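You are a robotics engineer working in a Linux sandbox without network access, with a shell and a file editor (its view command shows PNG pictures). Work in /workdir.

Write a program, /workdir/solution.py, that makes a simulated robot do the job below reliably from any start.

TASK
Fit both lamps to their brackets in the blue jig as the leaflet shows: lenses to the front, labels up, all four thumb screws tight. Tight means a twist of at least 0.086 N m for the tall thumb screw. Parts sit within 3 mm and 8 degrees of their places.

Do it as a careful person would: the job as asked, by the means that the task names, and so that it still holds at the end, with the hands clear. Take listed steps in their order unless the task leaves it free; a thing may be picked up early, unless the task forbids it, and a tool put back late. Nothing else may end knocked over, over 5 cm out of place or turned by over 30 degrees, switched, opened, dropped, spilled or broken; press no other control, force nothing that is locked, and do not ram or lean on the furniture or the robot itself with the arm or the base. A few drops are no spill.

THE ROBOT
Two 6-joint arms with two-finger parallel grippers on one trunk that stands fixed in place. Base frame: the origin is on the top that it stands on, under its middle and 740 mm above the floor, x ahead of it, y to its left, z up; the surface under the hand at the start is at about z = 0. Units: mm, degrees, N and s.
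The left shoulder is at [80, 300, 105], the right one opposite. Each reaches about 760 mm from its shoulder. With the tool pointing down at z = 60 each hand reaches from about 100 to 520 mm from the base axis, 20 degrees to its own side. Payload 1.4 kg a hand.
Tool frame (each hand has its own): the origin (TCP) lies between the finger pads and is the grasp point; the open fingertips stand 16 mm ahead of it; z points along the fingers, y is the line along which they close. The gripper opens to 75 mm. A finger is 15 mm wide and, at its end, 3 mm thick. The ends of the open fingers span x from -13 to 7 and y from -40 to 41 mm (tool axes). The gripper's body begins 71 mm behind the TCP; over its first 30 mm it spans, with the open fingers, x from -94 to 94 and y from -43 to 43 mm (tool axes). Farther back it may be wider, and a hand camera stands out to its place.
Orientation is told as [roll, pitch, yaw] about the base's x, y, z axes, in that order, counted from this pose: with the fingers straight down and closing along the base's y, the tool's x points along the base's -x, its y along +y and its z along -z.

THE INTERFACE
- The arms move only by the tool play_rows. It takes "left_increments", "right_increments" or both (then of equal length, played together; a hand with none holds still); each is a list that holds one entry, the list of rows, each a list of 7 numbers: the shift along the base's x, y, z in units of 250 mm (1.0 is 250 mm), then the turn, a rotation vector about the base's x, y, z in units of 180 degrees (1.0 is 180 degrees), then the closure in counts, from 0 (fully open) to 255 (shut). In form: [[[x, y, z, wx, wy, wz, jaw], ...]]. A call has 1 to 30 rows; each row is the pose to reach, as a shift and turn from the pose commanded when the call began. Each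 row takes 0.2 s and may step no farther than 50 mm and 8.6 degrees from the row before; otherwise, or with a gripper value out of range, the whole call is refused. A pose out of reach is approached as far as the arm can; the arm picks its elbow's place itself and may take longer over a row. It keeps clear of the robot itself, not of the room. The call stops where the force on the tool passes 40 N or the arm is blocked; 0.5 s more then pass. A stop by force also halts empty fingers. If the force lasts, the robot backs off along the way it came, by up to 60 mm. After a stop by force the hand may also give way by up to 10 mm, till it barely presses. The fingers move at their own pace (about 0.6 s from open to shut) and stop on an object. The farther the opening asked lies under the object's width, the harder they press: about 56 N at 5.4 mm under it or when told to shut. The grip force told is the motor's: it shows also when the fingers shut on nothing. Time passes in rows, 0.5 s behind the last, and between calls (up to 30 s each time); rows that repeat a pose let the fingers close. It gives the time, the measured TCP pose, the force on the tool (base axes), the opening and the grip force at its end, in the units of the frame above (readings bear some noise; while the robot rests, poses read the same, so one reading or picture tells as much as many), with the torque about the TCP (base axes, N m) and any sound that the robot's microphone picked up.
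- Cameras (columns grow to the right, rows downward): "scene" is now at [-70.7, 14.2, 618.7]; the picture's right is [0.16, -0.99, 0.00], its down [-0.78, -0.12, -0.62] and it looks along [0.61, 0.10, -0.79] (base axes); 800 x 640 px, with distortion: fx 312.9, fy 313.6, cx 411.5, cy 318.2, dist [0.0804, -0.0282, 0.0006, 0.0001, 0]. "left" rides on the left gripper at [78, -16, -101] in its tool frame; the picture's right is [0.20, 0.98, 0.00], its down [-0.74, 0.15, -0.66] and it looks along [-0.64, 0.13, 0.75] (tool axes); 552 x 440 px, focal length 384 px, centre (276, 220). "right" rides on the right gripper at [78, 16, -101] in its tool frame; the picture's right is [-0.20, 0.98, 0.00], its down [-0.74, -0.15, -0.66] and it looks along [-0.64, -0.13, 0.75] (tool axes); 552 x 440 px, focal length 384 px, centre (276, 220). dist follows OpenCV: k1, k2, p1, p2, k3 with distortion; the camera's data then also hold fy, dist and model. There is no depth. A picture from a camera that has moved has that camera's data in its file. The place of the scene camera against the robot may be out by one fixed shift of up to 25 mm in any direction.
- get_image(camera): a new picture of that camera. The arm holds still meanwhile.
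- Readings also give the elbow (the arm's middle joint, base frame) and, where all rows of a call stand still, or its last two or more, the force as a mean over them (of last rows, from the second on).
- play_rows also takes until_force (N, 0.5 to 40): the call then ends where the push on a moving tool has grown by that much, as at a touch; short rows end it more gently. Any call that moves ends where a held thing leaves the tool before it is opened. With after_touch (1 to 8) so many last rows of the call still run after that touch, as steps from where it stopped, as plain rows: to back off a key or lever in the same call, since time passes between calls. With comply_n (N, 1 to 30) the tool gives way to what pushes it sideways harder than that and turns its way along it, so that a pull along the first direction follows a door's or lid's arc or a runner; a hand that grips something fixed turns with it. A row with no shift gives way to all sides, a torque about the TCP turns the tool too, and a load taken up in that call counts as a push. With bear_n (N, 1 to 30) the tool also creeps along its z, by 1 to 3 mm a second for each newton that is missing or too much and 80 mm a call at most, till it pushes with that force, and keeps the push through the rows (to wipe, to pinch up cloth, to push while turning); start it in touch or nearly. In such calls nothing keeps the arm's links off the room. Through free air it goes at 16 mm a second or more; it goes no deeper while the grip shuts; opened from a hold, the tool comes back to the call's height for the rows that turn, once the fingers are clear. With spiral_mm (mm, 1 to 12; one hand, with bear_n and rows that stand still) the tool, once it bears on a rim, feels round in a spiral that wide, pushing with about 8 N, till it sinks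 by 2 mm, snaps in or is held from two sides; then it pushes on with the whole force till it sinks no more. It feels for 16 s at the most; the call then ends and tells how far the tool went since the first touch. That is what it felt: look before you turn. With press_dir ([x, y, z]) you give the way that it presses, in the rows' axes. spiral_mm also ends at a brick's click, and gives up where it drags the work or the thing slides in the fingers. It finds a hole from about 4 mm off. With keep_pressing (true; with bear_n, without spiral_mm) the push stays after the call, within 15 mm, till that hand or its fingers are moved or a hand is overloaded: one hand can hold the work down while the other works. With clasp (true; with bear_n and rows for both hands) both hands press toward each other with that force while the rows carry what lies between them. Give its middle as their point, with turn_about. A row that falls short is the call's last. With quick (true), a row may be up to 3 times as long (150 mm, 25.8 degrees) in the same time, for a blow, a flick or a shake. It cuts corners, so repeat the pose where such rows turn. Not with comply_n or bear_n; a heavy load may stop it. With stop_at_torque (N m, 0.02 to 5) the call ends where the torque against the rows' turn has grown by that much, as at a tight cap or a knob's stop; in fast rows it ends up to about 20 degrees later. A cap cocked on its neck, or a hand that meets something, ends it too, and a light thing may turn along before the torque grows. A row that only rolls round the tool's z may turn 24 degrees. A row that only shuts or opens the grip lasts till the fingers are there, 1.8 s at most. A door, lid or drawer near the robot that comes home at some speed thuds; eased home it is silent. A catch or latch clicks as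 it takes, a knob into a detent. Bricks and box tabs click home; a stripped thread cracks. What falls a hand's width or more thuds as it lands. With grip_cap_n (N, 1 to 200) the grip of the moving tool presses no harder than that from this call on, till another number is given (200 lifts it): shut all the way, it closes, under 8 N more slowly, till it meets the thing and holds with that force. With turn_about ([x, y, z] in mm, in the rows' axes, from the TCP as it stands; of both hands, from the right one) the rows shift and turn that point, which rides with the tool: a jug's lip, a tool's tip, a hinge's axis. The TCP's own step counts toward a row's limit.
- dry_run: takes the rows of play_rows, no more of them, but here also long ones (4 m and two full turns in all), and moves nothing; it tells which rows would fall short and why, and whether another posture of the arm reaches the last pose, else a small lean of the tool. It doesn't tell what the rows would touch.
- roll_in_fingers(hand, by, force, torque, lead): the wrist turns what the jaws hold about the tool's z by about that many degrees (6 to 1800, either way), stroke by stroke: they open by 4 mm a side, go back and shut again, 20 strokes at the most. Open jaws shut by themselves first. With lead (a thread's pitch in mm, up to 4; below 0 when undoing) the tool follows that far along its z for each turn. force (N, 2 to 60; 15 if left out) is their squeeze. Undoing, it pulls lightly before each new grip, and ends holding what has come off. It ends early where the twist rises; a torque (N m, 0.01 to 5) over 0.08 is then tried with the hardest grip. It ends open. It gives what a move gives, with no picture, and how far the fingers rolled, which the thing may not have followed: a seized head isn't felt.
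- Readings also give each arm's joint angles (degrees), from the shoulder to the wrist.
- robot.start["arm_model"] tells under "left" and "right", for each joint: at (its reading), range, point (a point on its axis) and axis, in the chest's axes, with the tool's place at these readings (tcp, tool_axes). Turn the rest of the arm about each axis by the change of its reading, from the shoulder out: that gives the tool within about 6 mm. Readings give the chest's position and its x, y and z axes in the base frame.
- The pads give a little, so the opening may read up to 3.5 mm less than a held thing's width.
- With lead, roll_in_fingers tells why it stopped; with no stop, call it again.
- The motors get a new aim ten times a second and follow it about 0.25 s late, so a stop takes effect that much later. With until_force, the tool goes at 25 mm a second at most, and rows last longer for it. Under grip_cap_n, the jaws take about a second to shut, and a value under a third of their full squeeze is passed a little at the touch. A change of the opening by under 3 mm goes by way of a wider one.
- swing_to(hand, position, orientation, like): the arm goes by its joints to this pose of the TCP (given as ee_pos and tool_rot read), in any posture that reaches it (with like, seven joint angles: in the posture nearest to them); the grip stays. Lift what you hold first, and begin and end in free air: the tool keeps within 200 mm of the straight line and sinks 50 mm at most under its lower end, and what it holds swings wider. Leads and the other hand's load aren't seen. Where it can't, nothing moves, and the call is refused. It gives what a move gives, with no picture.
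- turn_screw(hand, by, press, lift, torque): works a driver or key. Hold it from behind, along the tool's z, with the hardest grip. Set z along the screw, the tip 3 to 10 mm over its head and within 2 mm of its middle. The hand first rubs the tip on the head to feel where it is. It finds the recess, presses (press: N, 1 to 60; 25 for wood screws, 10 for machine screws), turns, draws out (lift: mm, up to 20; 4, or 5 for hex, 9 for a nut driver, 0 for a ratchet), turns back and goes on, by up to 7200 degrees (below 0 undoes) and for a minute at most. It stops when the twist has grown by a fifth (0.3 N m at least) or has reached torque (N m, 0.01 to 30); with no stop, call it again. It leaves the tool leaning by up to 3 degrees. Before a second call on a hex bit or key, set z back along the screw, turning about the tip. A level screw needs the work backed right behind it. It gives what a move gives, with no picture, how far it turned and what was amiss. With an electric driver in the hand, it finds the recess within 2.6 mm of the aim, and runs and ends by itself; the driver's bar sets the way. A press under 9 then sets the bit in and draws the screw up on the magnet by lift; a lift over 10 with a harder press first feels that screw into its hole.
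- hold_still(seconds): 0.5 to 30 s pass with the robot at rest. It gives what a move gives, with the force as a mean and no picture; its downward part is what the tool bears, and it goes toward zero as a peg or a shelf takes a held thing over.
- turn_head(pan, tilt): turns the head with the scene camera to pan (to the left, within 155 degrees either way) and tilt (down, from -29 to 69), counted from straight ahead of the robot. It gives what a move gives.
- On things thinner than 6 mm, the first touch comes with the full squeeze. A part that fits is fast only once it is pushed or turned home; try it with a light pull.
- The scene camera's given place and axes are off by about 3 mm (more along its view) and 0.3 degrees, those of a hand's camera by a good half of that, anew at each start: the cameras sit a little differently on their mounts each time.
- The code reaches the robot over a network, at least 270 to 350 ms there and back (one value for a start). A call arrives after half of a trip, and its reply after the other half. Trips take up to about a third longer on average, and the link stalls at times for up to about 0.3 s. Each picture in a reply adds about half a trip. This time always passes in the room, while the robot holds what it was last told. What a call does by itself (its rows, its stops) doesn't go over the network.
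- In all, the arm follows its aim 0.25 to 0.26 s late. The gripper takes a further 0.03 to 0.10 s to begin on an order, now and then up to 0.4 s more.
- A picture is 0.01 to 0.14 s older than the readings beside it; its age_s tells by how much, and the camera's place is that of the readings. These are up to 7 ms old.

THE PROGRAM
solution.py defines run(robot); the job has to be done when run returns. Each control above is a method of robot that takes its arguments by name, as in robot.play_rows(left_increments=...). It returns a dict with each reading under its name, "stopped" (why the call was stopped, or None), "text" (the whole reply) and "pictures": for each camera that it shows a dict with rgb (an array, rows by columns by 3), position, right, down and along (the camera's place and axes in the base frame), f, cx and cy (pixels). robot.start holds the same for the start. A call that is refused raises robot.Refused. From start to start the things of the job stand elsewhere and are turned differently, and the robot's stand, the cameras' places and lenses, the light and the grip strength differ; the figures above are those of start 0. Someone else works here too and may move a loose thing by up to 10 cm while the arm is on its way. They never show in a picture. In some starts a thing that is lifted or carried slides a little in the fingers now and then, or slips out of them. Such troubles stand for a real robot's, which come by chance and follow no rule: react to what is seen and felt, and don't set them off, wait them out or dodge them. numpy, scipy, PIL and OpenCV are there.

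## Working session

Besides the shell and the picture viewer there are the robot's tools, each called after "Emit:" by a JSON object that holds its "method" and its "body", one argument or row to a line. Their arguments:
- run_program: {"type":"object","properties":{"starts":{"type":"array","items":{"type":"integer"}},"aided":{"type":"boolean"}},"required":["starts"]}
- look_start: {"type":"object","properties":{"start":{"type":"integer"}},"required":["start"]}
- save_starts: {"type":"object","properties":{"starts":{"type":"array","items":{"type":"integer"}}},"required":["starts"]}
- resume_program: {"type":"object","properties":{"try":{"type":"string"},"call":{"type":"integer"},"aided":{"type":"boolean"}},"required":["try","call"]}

Start 0 reads:
t: 0.0
left_ee_pos: [397.9, 293.1, 112.7]
left_tool_rot: [-0.8, 0.6, 0.3]
left_wrist_force: [0.3, -0.2, -0.4]
left_ft_torque: [-0.03, -0.03, 0.0]
left_opening: 75.0
left_gripper_force: 0.0
left_joint angles: [0.6, 25.2, 0.0, 76.6, 78.8, 89.2, 0.9]
left_elbow: [191.9, 298.9, 343.9]
right_ee_pos: [397.7, -292.9, 121.5]
right_tool_rot: [0.9, 1.2, -0.4]
right_wrist_force: [0.0, 0.1, 0.0]
right_ft_torque: [0.01, -0.01, 0.02]
right_opening: 75.0
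right_gripper_force: 0.2
right_joint angles: [0.6, 25.9, 0.0, 73.7, 81.6, 89.1, 1.0]
right_elbow: [194.9, -298.8, 343.0]
chest position: [0.0, 0.0, 105.1]
chest axes: [[1.0, 0.0, 0.0], [0.0, 1.0, 0.0], [0.0, 0.0, 1.0]]
head pan, tilt: [9.0, 52.0]
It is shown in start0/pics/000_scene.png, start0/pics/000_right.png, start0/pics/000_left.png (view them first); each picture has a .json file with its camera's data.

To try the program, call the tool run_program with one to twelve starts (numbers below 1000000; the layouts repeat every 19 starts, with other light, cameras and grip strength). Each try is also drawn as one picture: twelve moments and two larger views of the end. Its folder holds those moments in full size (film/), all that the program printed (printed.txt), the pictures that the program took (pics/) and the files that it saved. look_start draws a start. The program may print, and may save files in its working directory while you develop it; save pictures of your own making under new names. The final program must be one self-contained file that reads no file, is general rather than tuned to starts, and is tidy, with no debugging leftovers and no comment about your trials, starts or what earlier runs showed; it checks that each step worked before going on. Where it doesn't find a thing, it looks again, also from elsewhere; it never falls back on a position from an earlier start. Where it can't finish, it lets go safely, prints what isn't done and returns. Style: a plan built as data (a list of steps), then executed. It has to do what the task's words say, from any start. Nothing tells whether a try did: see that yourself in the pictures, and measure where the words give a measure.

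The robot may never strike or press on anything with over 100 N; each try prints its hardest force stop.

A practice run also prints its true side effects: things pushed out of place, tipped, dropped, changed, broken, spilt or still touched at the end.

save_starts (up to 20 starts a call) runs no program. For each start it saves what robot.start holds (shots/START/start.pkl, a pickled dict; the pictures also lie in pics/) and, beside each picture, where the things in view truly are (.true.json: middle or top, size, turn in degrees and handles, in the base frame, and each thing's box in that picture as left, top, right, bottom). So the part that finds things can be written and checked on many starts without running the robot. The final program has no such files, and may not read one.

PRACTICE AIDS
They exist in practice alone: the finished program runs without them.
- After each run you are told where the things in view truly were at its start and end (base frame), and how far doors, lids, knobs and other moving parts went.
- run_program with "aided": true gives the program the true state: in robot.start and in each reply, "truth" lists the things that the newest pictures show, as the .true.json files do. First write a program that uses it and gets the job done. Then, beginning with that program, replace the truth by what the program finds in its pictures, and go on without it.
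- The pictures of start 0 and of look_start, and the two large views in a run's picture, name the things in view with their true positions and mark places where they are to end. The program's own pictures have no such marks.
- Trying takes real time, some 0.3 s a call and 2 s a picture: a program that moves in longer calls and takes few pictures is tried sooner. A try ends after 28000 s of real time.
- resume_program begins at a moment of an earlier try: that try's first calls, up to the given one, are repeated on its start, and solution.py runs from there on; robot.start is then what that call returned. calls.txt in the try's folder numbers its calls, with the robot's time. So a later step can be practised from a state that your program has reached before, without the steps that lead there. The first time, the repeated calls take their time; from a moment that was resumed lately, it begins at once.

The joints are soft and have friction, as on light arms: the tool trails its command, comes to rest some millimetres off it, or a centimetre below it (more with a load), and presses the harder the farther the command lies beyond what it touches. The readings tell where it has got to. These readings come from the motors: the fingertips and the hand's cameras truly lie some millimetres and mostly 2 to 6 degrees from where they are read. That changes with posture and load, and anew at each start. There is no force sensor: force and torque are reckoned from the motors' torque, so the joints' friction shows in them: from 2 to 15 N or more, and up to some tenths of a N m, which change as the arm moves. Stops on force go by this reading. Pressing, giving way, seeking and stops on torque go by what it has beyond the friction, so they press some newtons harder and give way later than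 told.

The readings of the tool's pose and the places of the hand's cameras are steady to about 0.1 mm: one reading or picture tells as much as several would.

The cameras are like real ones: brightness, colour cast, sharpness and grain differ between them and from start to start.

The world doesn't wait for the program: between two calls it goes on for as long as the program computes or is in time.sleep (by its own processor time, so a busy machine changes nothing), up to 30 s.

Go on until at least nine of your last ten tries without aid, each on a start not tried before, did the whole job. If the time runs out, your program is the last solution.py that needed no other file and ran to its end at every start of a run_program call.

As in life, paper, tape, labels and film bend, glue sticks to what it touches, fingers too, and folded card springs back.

```bash
cd /workdir; ls -laR . | head -50; cat start0/pics/*.json; nproc; free -g; python3 -c "import cv2, scipy, numpy; print(cv2.__version__, scipy.__version__, numpy.__version__)"; pip list 2>/dev/null
```

```text
.:
total 16
drwxr-xr-x  4 agent agent 4096 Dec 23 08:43 .
drwxr-xr-x 22 root  root  4096 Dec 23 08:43 ..
drwxr-xr-x  2 agent agent 4096 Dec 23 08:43 pics
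drwxr-xr-x  3 agent agent 4096 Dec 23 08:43 start0

./pics:
total 8
drwxr-xr-x 2 agent agent 4096 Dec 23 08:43 .
drwxr-xr-x 4 agent agent 4096 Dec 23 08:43 ..

./start0:
total 12
drwxr-xr-x 3 agent agent 4096 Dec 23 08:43 .
drwxr-xr-x 4 agent agent 4096 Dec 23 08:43 ..
drwxr-xr-x 2 agent agent 4096 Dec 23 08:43 pics

./start0/pics:
total 1084
drwxr-xr-x 2 agent agent   4096 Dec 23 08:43 .
drwxr-xr-x 3 agent agent   4096 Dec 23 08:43 ..
-rw-r--r-- 1 agent agent    195 Jan  1  1970 000_left.json
-rw-r--r-- 1 agent agent 314394 Jan  1  1970 000_left.png
-rw-r--r-- 1 agent agent    197 Jan  1  1970 000_right.json
-rw-r--r-- 1 agent agent 232961 Jan  1  1970 000_right.png
-rw-r--r-- 1 agent agent    272 Jan  1  1970 000_scene.json
-rw-r--r-- 1 agent agent 537515 Jan  1  1970 000_scene.png
{"position": [321.4, 278.5, 214.5], "right": [-0.2085, 0.978, -0.0105], "down": [0.7458, 0.1659, 0.6452], "along": [0.6328, 0.1267, -0.7639], "f": 383.5, "cx": 276.0, "cy": 220.0, "age_s": 0.031}{"position": [321.7, -278.2, 224.6], "right": [0.2094, 0.9777, 0.0119], "down": [0.7519, -0.1688, 0.6374], "along": [0.6252, -0.1244, -0.7705], "f": 383.5, "cx": 276.0, "cy": 220.0, "age_s": 0.035}{"position": [-70.7, 14.2, 618.7], "right": [0.1572, -0.9876, 0.0], "down": [-0.7784, -0.1239, -0.6154], "along": [0.6077, 0.0967, -0.7882], "f": 312.9, "cx": 411.5, "cy": 318.2, "fy": 313.6, "dist": [0.0804, -0.0282, 0.0006, 0.0001, 0], "model": "radial", "age_s": 0.021}2
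               total        used        free      shared  buff/cache   available
Mem:               3           0           3           0           0           3
Swap:              0           0           0
4.12.0 1.16.1 2.3.5
```

View /workdir/start0/pics/000_scene.png

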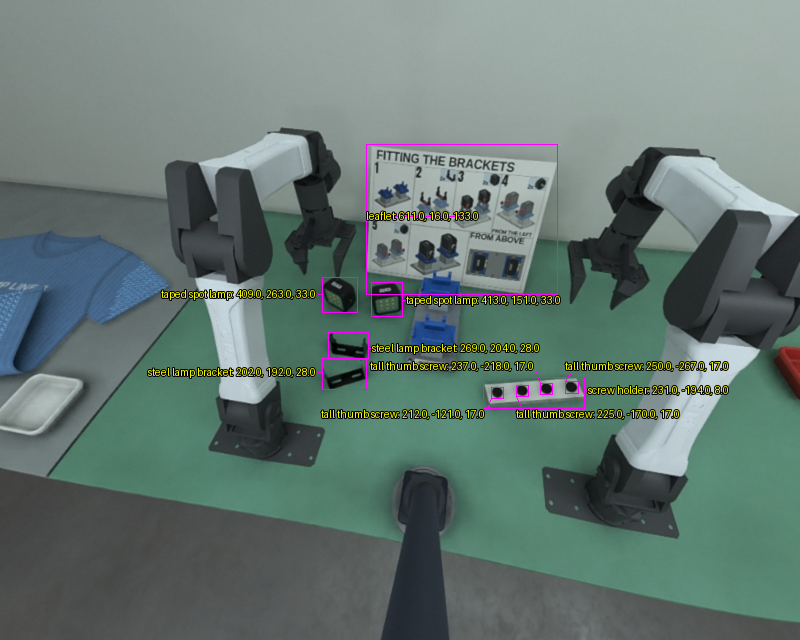

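View /workdir/start0/pics/000_right.png

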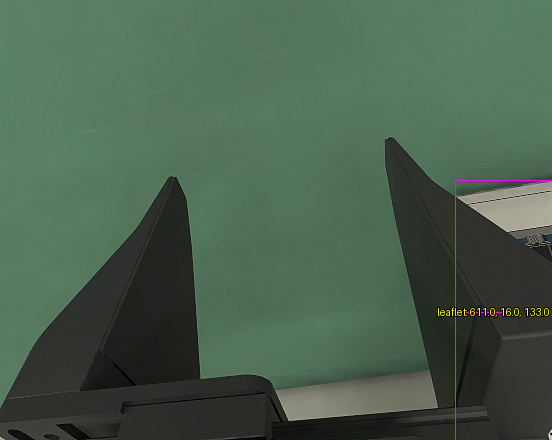

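View /workdir/start0/pics/000_left.png

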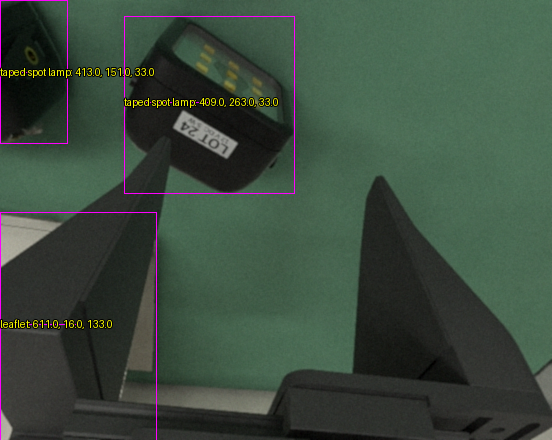

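Emit:
{"method": "save_starts", "body": {
  "starts": [0,1,2,3,4,5,6,7,8,9,10,11,12,13,14,15,16,17,18]
}}

```text
shots/0: start.pkl, pics/000_scene.true.json, pics/000_right.true.json, pics/000_left.true.json
shots/1: start.pkl, pics/000_scene.true.json, pics/000_right.true.json, pics/000_left.true.json
shots/2: start.pkl, pics/000_scene.true.json, pics/000_right.true.json, pics/000_left.true.json
shots/3: start.pkl, pics/000_scene.true.json, pics/000_right.true.json, pics/000_left.true.json
shots/4: start.pkl, pics/000_scene.true.json, pics/000_right.true.json, pics/000_left.true.json
shots/5: start.pkl, pics/000_scene.true.json, pics/000_right.true.json, pics/000_left.true.json
shots/6: start.pkl, pics/000_scene.true.json, pics/000_right.true.json, pics/000_left.true.json
shots/7: start.pkl, pics/000_scene.true.json, pics/000_right.true.json, pics/000_left.true.json
shots/8: start.pkl, pics/000_scene.true.json, pics/000_right.true.json, pics/000_left.true.json
shots/9: start.pkl, pics/000_scene.true.json, pics/000_right.true.json, pics/000_left.true.json
shots/10: start.pkl, pics/000_scene.true.json, pics/000_right.true.json, pics/000_left.true.json
shots/11: start.pkl, pics/000_scene.true.json, pics/000_right.true.json, pics/000_left.true.json
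shots/12: start.pkl, pics/000_scene.true.json, pics/000_right.true.json, pics/000_left.true.json
shots/13: start.pkl, pics/000_scene.true.json, pics/000_right.true.json, pics/000_left.true.json
shots/14: start.pkl, pics/000_scene.true.json, pics/000_right.true.json, pics/000_left.true.json
shots/15: start.pkl, pics/000_scene.true.json, pics/000_right.true.json, pics/000_left.true.json
shots/16: start.pkl, pics/000_scene.true.json, pics/000_right.true.json, pics/000_left.true.json
shots/17: start.pkl, pics/000_scene.true.json, pics/000_right.true.json, pics/000_left.true.json
shots/18: start.pkl, pics/000_scene.true.json, pics/000_right.true.json, pics/000_left.true.json
```

```bash
cd /workdir; python3 -c "
from PIL import Image
im=Image.open('start0/pics/000_scene.png').crop((300,130,600,420)).resize((1200,1160),Image.LANCZOS); im.save('/tmp/a.png')"; ls -R shots | head -30
```

```text
shots:
0
1
10
11
12
13
14
15
16
17
18
2
3
4
5
6
7
8
9

shots/0:
pics
start.pkl

shots/0/pics:
000_left.json
000_left.png
000_left.true.json
000_right.json
```

```bash
cd /workdir; cat shots/0/pics/*.true.json; python3 -c "
import pickle
s=pickle.load(open('shots/0/start.pkl','rb'))
for k,v in s.items():
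    if k=='pictures':
        for c,p in v.items(): print(c,{a:(b if a!='rgb' else b.shape) for a,b in p.items()})
    else: print(k,':',v)
from PIL import Image
im=Image.fromarray(s['pictures']['scene']['rgb']).crop((300,130,600,420)).resize((1200,1160),Image.LANCZOS); im.save('/tmp/a.png')"
```

```text
{"time_s": 0.0, "things": [{"name": "steel lamp bracket", "centre": [269.0, 204.0, 28.0], "size": [76.0, 29.0, 56.0], "yaw": 89.0, "tilt": 0, "foot_top_z": [0.0, 57.0]}, {"name": "taped spot lamp", "centre": [413.0, 151.0, 33.0], "size": [69.0, 67.0, 54.0], "yaw": -68.0, "tilt": 90, "foot_top_z": [0.0, 67.0], "box": [0, 0, 67, 143]}, {"name": "steel lamp bracket", "centre": [202.0, 192.0, 28.0], "size": [76.0, 29.0, 56.0], "yaw": -62.0, "tilt": 0, "foot_top_z": [0.0, 57.0]}, {"name": "taped spot lamp", "centre": [409.0, 263.0, 33.0], "size": [69.0, 67.0, 54.0], "yaw": -115.0, "tilt": 90, "foot_top_z": [0.0, 67.0], "box": [124, 16, 294, 193]}, {"name": "tall thumb screw", "centre": [250.0, -267.0, 17.0], "size": [21.0, 21.0, 17.0], "yaw": -76.0, "tilt": 0, "foot_top_z": [8.0, 25.0]}, {"name": "tall thumb screw", "centre": [237.0, -218.0, 17.0], "size": [21.0, 21.0, 17.0], "yaw": -76.0, "tilt": 0, "foot_top_z": [8.0, 25.0]}, {"name": "tall thumb screw", "centre": [225.0, -170.0, 17.0], "size": [21.0, 21.0, 17.0], "yaw": -76.0, "tilt": 0, "foot_top_z": [8.0, 25.0]}, {"name": "tall thumb screw", "centre": [212.0, -121.0, 17.0], "size": [21.0, 21.0, 17.0], "yaw": -76.0, "tilt": 0, "foot_top_z": [8.0, 25.0]}, {"name": "screw holder", "centre": [231.0, -194.0, 8.0], "size": [190.0, 40.0, 16.0], "yaw": -76.0, "tilt": 0, "foot_top_z": [0.0, 16.0]}, {"name": "leaflet", "centre": [611.0, 16.0, 133.0], "size": [420.0, 193.0, 265.0], "yaw": -92.0, "tilt": 0, "foot_top_z": [0.0, 265.0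], "box": [0, 212, 156, 440]}]}{"time_s": 0.0, "things": [{"name": "steel lamp bracket", "centre": [269.0, 204.0, 28.0], "size": [76.0, 29.0, 56.0], "yaw": 89.0, "tilt": 0, "foot_top_z": [0.0, 57.0]}, {"name": "taped spot lamp", "centre": [413.0, 151.0, 33.0], "size": [69.0, 67.0, 54.0], "yaw": -68.0, "tilt": 90, "foot_top_z": [0.0, 67.0]}, {"name": "steel lamp bracket", "centre": [202.0, 192.0, 28.0], "size": [76.0, 29.0, 56.0], "yaw": -62.0, "tilt": 0, "foot_top_z": [0.0, 57.0]}, {"name": "taped spot lamp", "centre": [409.0, 263.0, 33.0], "size": [69.0, 67.0, 54.0], "yaw": -115.0, "tilt": 90, "foot_top_z": [0.0, 67.0]}, {"name": "tall thumb screw", "centre": [250.0, -267.0, 17.0], "size": [21.0, 21.0, 17.0], "yaw": -76.0, "tilt": 0, "foot_top_z": [8.0, 25.0]}, {"name": "tall thumb screw", "centre": [237.0, -218.0, 17.0], "size": [21.0, 21.0, 17.0], "yaw": -76.0, "tilt": 0, "foot_top_z": [8.0, 25.0]}, {"name": "tall thumb screw", "centre": [225.0, -170.0, 17.0], "size": [21.0, 21.0, 17.0], "yaw": -76.0, "tilt": 0, "foot_top_z": [8.0, 25.0]}, {"name": "tall thumb screw", "centre": [212.0, -121.0, 17.0], "size": [21.0, 21.0, 17.0], "yaw": -76.0, "tilt": 0, "foot_top_z": [8.0, 25.0]}, {"name": "screw holder", "centre": [231.0, -194.0, 8.0], "size": [190.0, 40.0, 16.0], "yaw": -76.0, "tilt": 0, "foot_top_z": [0.0, 16.0]}, {"name": "leaflet", "centre": [611.0, 16.0, 133.0], "size": [420.0, 193.0, 265.0], "yaw": -92.0, "tilt": 0, "foot_top_z": [0.0, 265.0], "box": [455, 180, 552, 440]}]}{"time_s": 0.0, "things": [{"name": "steel lamp bracket", "centre": [269.0, 204.0, 28.0], "size": [76.0, 29.0, 56.0], "yaw": 89.0, "tilt": 0, "foot_top_z": [0.0, 57.0], "box": [328, 332, 368, 359]}, {"name": "taped spot lamp", "centre": [413.0, 151.0, 33.0], "size": [69.0, 67.0, 54.0], "yaw":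 -68.0, "tilt": 90, "foot_top_z": [0.0, 67.0], "box": [371, 282, 402, 316]}, {"name": "steel lamp bracket", "centre": [202.0, 192.0, 28.0], "size": [76.0, 29.0, 56.0], "yaw": -62.0, "tilt": 0, "foot_top_z": [0.0, 57.0], "box": [322, 358, 366, 389]}, {"name": "taped spot lamp", "centre": [409.0, 263.0, 33.0], "size": [69.0, 67.0, 54.0], "yaw": -115.0, "tilt": 90, "foot_top_z": [0.0, 67.0], "box": [322, 277, 357, 312]}, {"name": "tall thumb screw", "centre": [250.0, -267.0, 17.0], "size": [21.0, 21.0, 17.0], "yaw": -76.0, "tilt": 0, "foot_top_z": [8.0, 25.0], "box": [565, 381, 578, 393]}, {"name": "tall thumb screw", "centre": [237.0, -218.0, 17.0], "size": [21.0, 21.0, 17.0], "yaw": -76.0, "tilt": 0, "foot_top_z": [8.0, 25.0], "box": [540, 383, 552, 394]}, {"name": "tall thumb screw", "centre": [225.0, -170.0, 17.0], "size": [21.0, 21.0, 17.0], "yaw": -76.0, "tilt": 0, "foot_top_z": [8.0, 25.0], "box": [516, 385, 528, 396]}, {"name": "tall thumb screw", "centre": [212.0, -121.0, 17.0], "size": [21.0, 21.0, 17.0], "yaw": -76.0, "tilt": 0, "foot_top_z": [8.0, 25.0], "box": [491, 387, 503, 398]}, {"name": "screw holder", "centre": [231.0, -194.0, 8.0], "size": [190.0, 40.0, 16.0], "yaw": -76.0, "tilt": 0, "foot_top_z": [0.0, 16.0], "box": [483, 377, 584, 408]}, {"name": "leaflet", "centre": [611.0, 16.0, 133.0], "size": [420.0, 193.0, 265.0], "yaw": -92.0, "tilt": 0, "foot_top_z": [0.0, 265.0], "box": [366, 144, 557, 294]}]}stopped : None
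text : t: 0.0
left_ee_pos: [397.9, 293.1, 112.7]
left_tool_rot: [-0.8, 0.6, 0.3]
left_wrist_force: [0.3, -0.2, -0.4]
left_ft_torque: [-0.03, -0.03, 0.0]
left_opening: 75.0
left_gripper_force: 0.0
left_joint angles: [0.6, 25.2, 0.0, 76.6, 78.8, 89.2, 0.9]
left_elbow: [191.9, 298.9, 343.9]
right_ee_pos: [397.7, -292.9, 121.5]
right_tool_rot: [0.9, 1.2, -0.4]
right_wrist_force: [0.0, 0.1, 0.0]
right_ft_torque: [0.01, -0.01, 0.02]
right_opening: 75.0
right_gripper_force: 0.2
right_joint angles: [0.6, 25.9, 0.0, 73.7, 81.6, 89.1, 1.0]
right_elbow: [194.9, -298.8, 343.0]
chest position: [0.0, 0.0, 105.1]
chest axes: [[1.0, 0.0, 0.0], [0.0, 1.0, 0.0], [0.0, 0.0, 1.0]]
head pan, tilt: [9.0, 52.0]
t : 0.0
left_ee_pos : [397.9, 293.1, 112.7]
left_tool_rot : [-0.8, 0.6, 0.3]
left_wrist_force : [0.3, -0.2, -0.4]
left_ft_torque : [-0.03, -0.03, 0.0]
left_opening : 75.0
left_gripper_force : 0.0
left_joint angles : [0.6, 25.2, 0.0, 76.6, 78.8, 89.2, 0.9]
left_elbow : [191.9, 298.9, 343.9]
right_ee_pos : [397.7, -292.9, 121.5]
right_tool_rot : [0.9, 1.2, -0.4]
right_wrist_force : [0.0, 0.1, 0.0]
right_ft_torque : [0.01, -0.01, 0.02]
right_opening : 75.0
right_gripper_force : 0.2
right_joint angles : [0.6, 25.9, 0.0, 73.7, 81.6, 89.1, 1.0]
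right_elbow : [194.9, -298.8, 343.0]
chest position : [0.0, 0.0, 105.1]
chest axes : [[1.0, 0.0, 0.0], [0.0, 1.0, 0.0], [0.0, 0.0, 1.0]]
head pan, tilt : [9.0, 52.0]
scene {'position': array([-70.7,  14.2, 618.7]), 'right': array([ 0.1572, -0.9876,  0.    ]), 'down': array([-0.7784, -0.1239, -0.6154]), 'along': array([ 0.6077,  0.0967, -0.7882]), 'f': 312.9, 'cx': 411.5, 'cy': 318.2, 'fy': 313.6, 'dist': array([ 0.0804, -0.0282,  0.0006,  0.0001,  0.    ]), 'model': 'radial', 'age_s': 0.021, 'rgb': (640, 800, 3)}
right {'position': array([ 321.7, -278.2,  224.6]), 'right': array([0.2094, 0.9777, 0.0119]), 'down': array([ 0.7519, -0.1688,  0.6374]), 'along': array([ 0.6252, -0.1244, -0.7705]), 'f': 383.5, 'cx': 276.0, 'cy': 220.0, 'age_s': 0.035, 'rgb': (440, 552, 3)}
left {'position': array([321.4, 278.5, 214.5]), 'right': array([-0.2085,  0.978 , -0.0105]), 'down': array([0.7458, 0.1659, 0.6452]), 'along': array([ 0.6328,  0.1267, -0.7639]), 'f': 383.5, 'cx': 276.0, 'cy': 220.0, 'age_s': 0.031, 'rgb': (440, 552, 3)}
arm_model : {'left': {'at': [0.64, 25.19, 0.0, 76.65, 78.79, 89.17, 0.93], 'range': [[-148.0, 173.0], [-88.0, 118.0], [0.0, 0.0], [2.0, 175.0], [-88.0, 88.0], [2.0, 178.0], [-118.0, 118.0]], 'point': [[60.0, 300.0, -40.9], [80.0, 299.8, 0.0], [80.0, 299.8, 0.0], [192.4, 298.5, 238.9], [444.4, 295.7, 247.4], [483.1, 295.3, 172.9], [443.2, 295.2, 138.1]], 'axis': [[0.0, 0.0, -1.0], [0.0111, 0.9999, 0.0], [0.0, 0.0, 0.0], [0.0111, 0.9999, 0.0], [0.0111, 0.9999, 0.0], [0.9999, -0.0111, -0.0109], [0.0111, 0.0143, 0.9998]], 'slides': [False, False, False, False, False, False, False], 'tcp': [397.8, 293.1, 7.6], 'tool_axes': [[-0.9999, -0.005, 0.0112], [-0.0052, 0.9999, -0.0142], [-0.0111, -0.0143, -0.9998]]}, 'right': {'at': [0.6, 25.88, 0.0, 73.7, 81.59, 89.08, 1.01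], 'range': [[-148.0, 173.0], [-88.0, 118.0], [0.0, 0.0], [2.0, 175.0], [-88.0, 88.0], [2.0, 178.0], [-118.0, 118.0]], 'point': [[60.0, -300.0, -40.9], [80.0, -299.8, 0.0], [80.0, -299.8, 0.0], [195.2, -298.6, 237.6], [446.8, -295.9, 255.9], [484.8, -295.5, 181.2], [444.5, -295.4, 146.7]], 'axis': [[0.0, 0.0, 1.0], [-0.0105, 0.9999, 0.0], [0.0, 0.0, 0.0], [-0.0105, 0.9999, 0.0], [-0.0105, 0.9999, 0.0], [-0.9997, -0.0105, 0.0205], [-0.0207, 0.0158, -0.9997]], 'slides': [False, False, False, False, False, False, False], 'tcp': [397.8, -293.0, 16.6], 'tool_axes': [[-0.9998, 0.0071, 0.0208], [0.0074, 0.9999, 0.0156], [-0.0207, 0.0158, -0.9997]]}}
```

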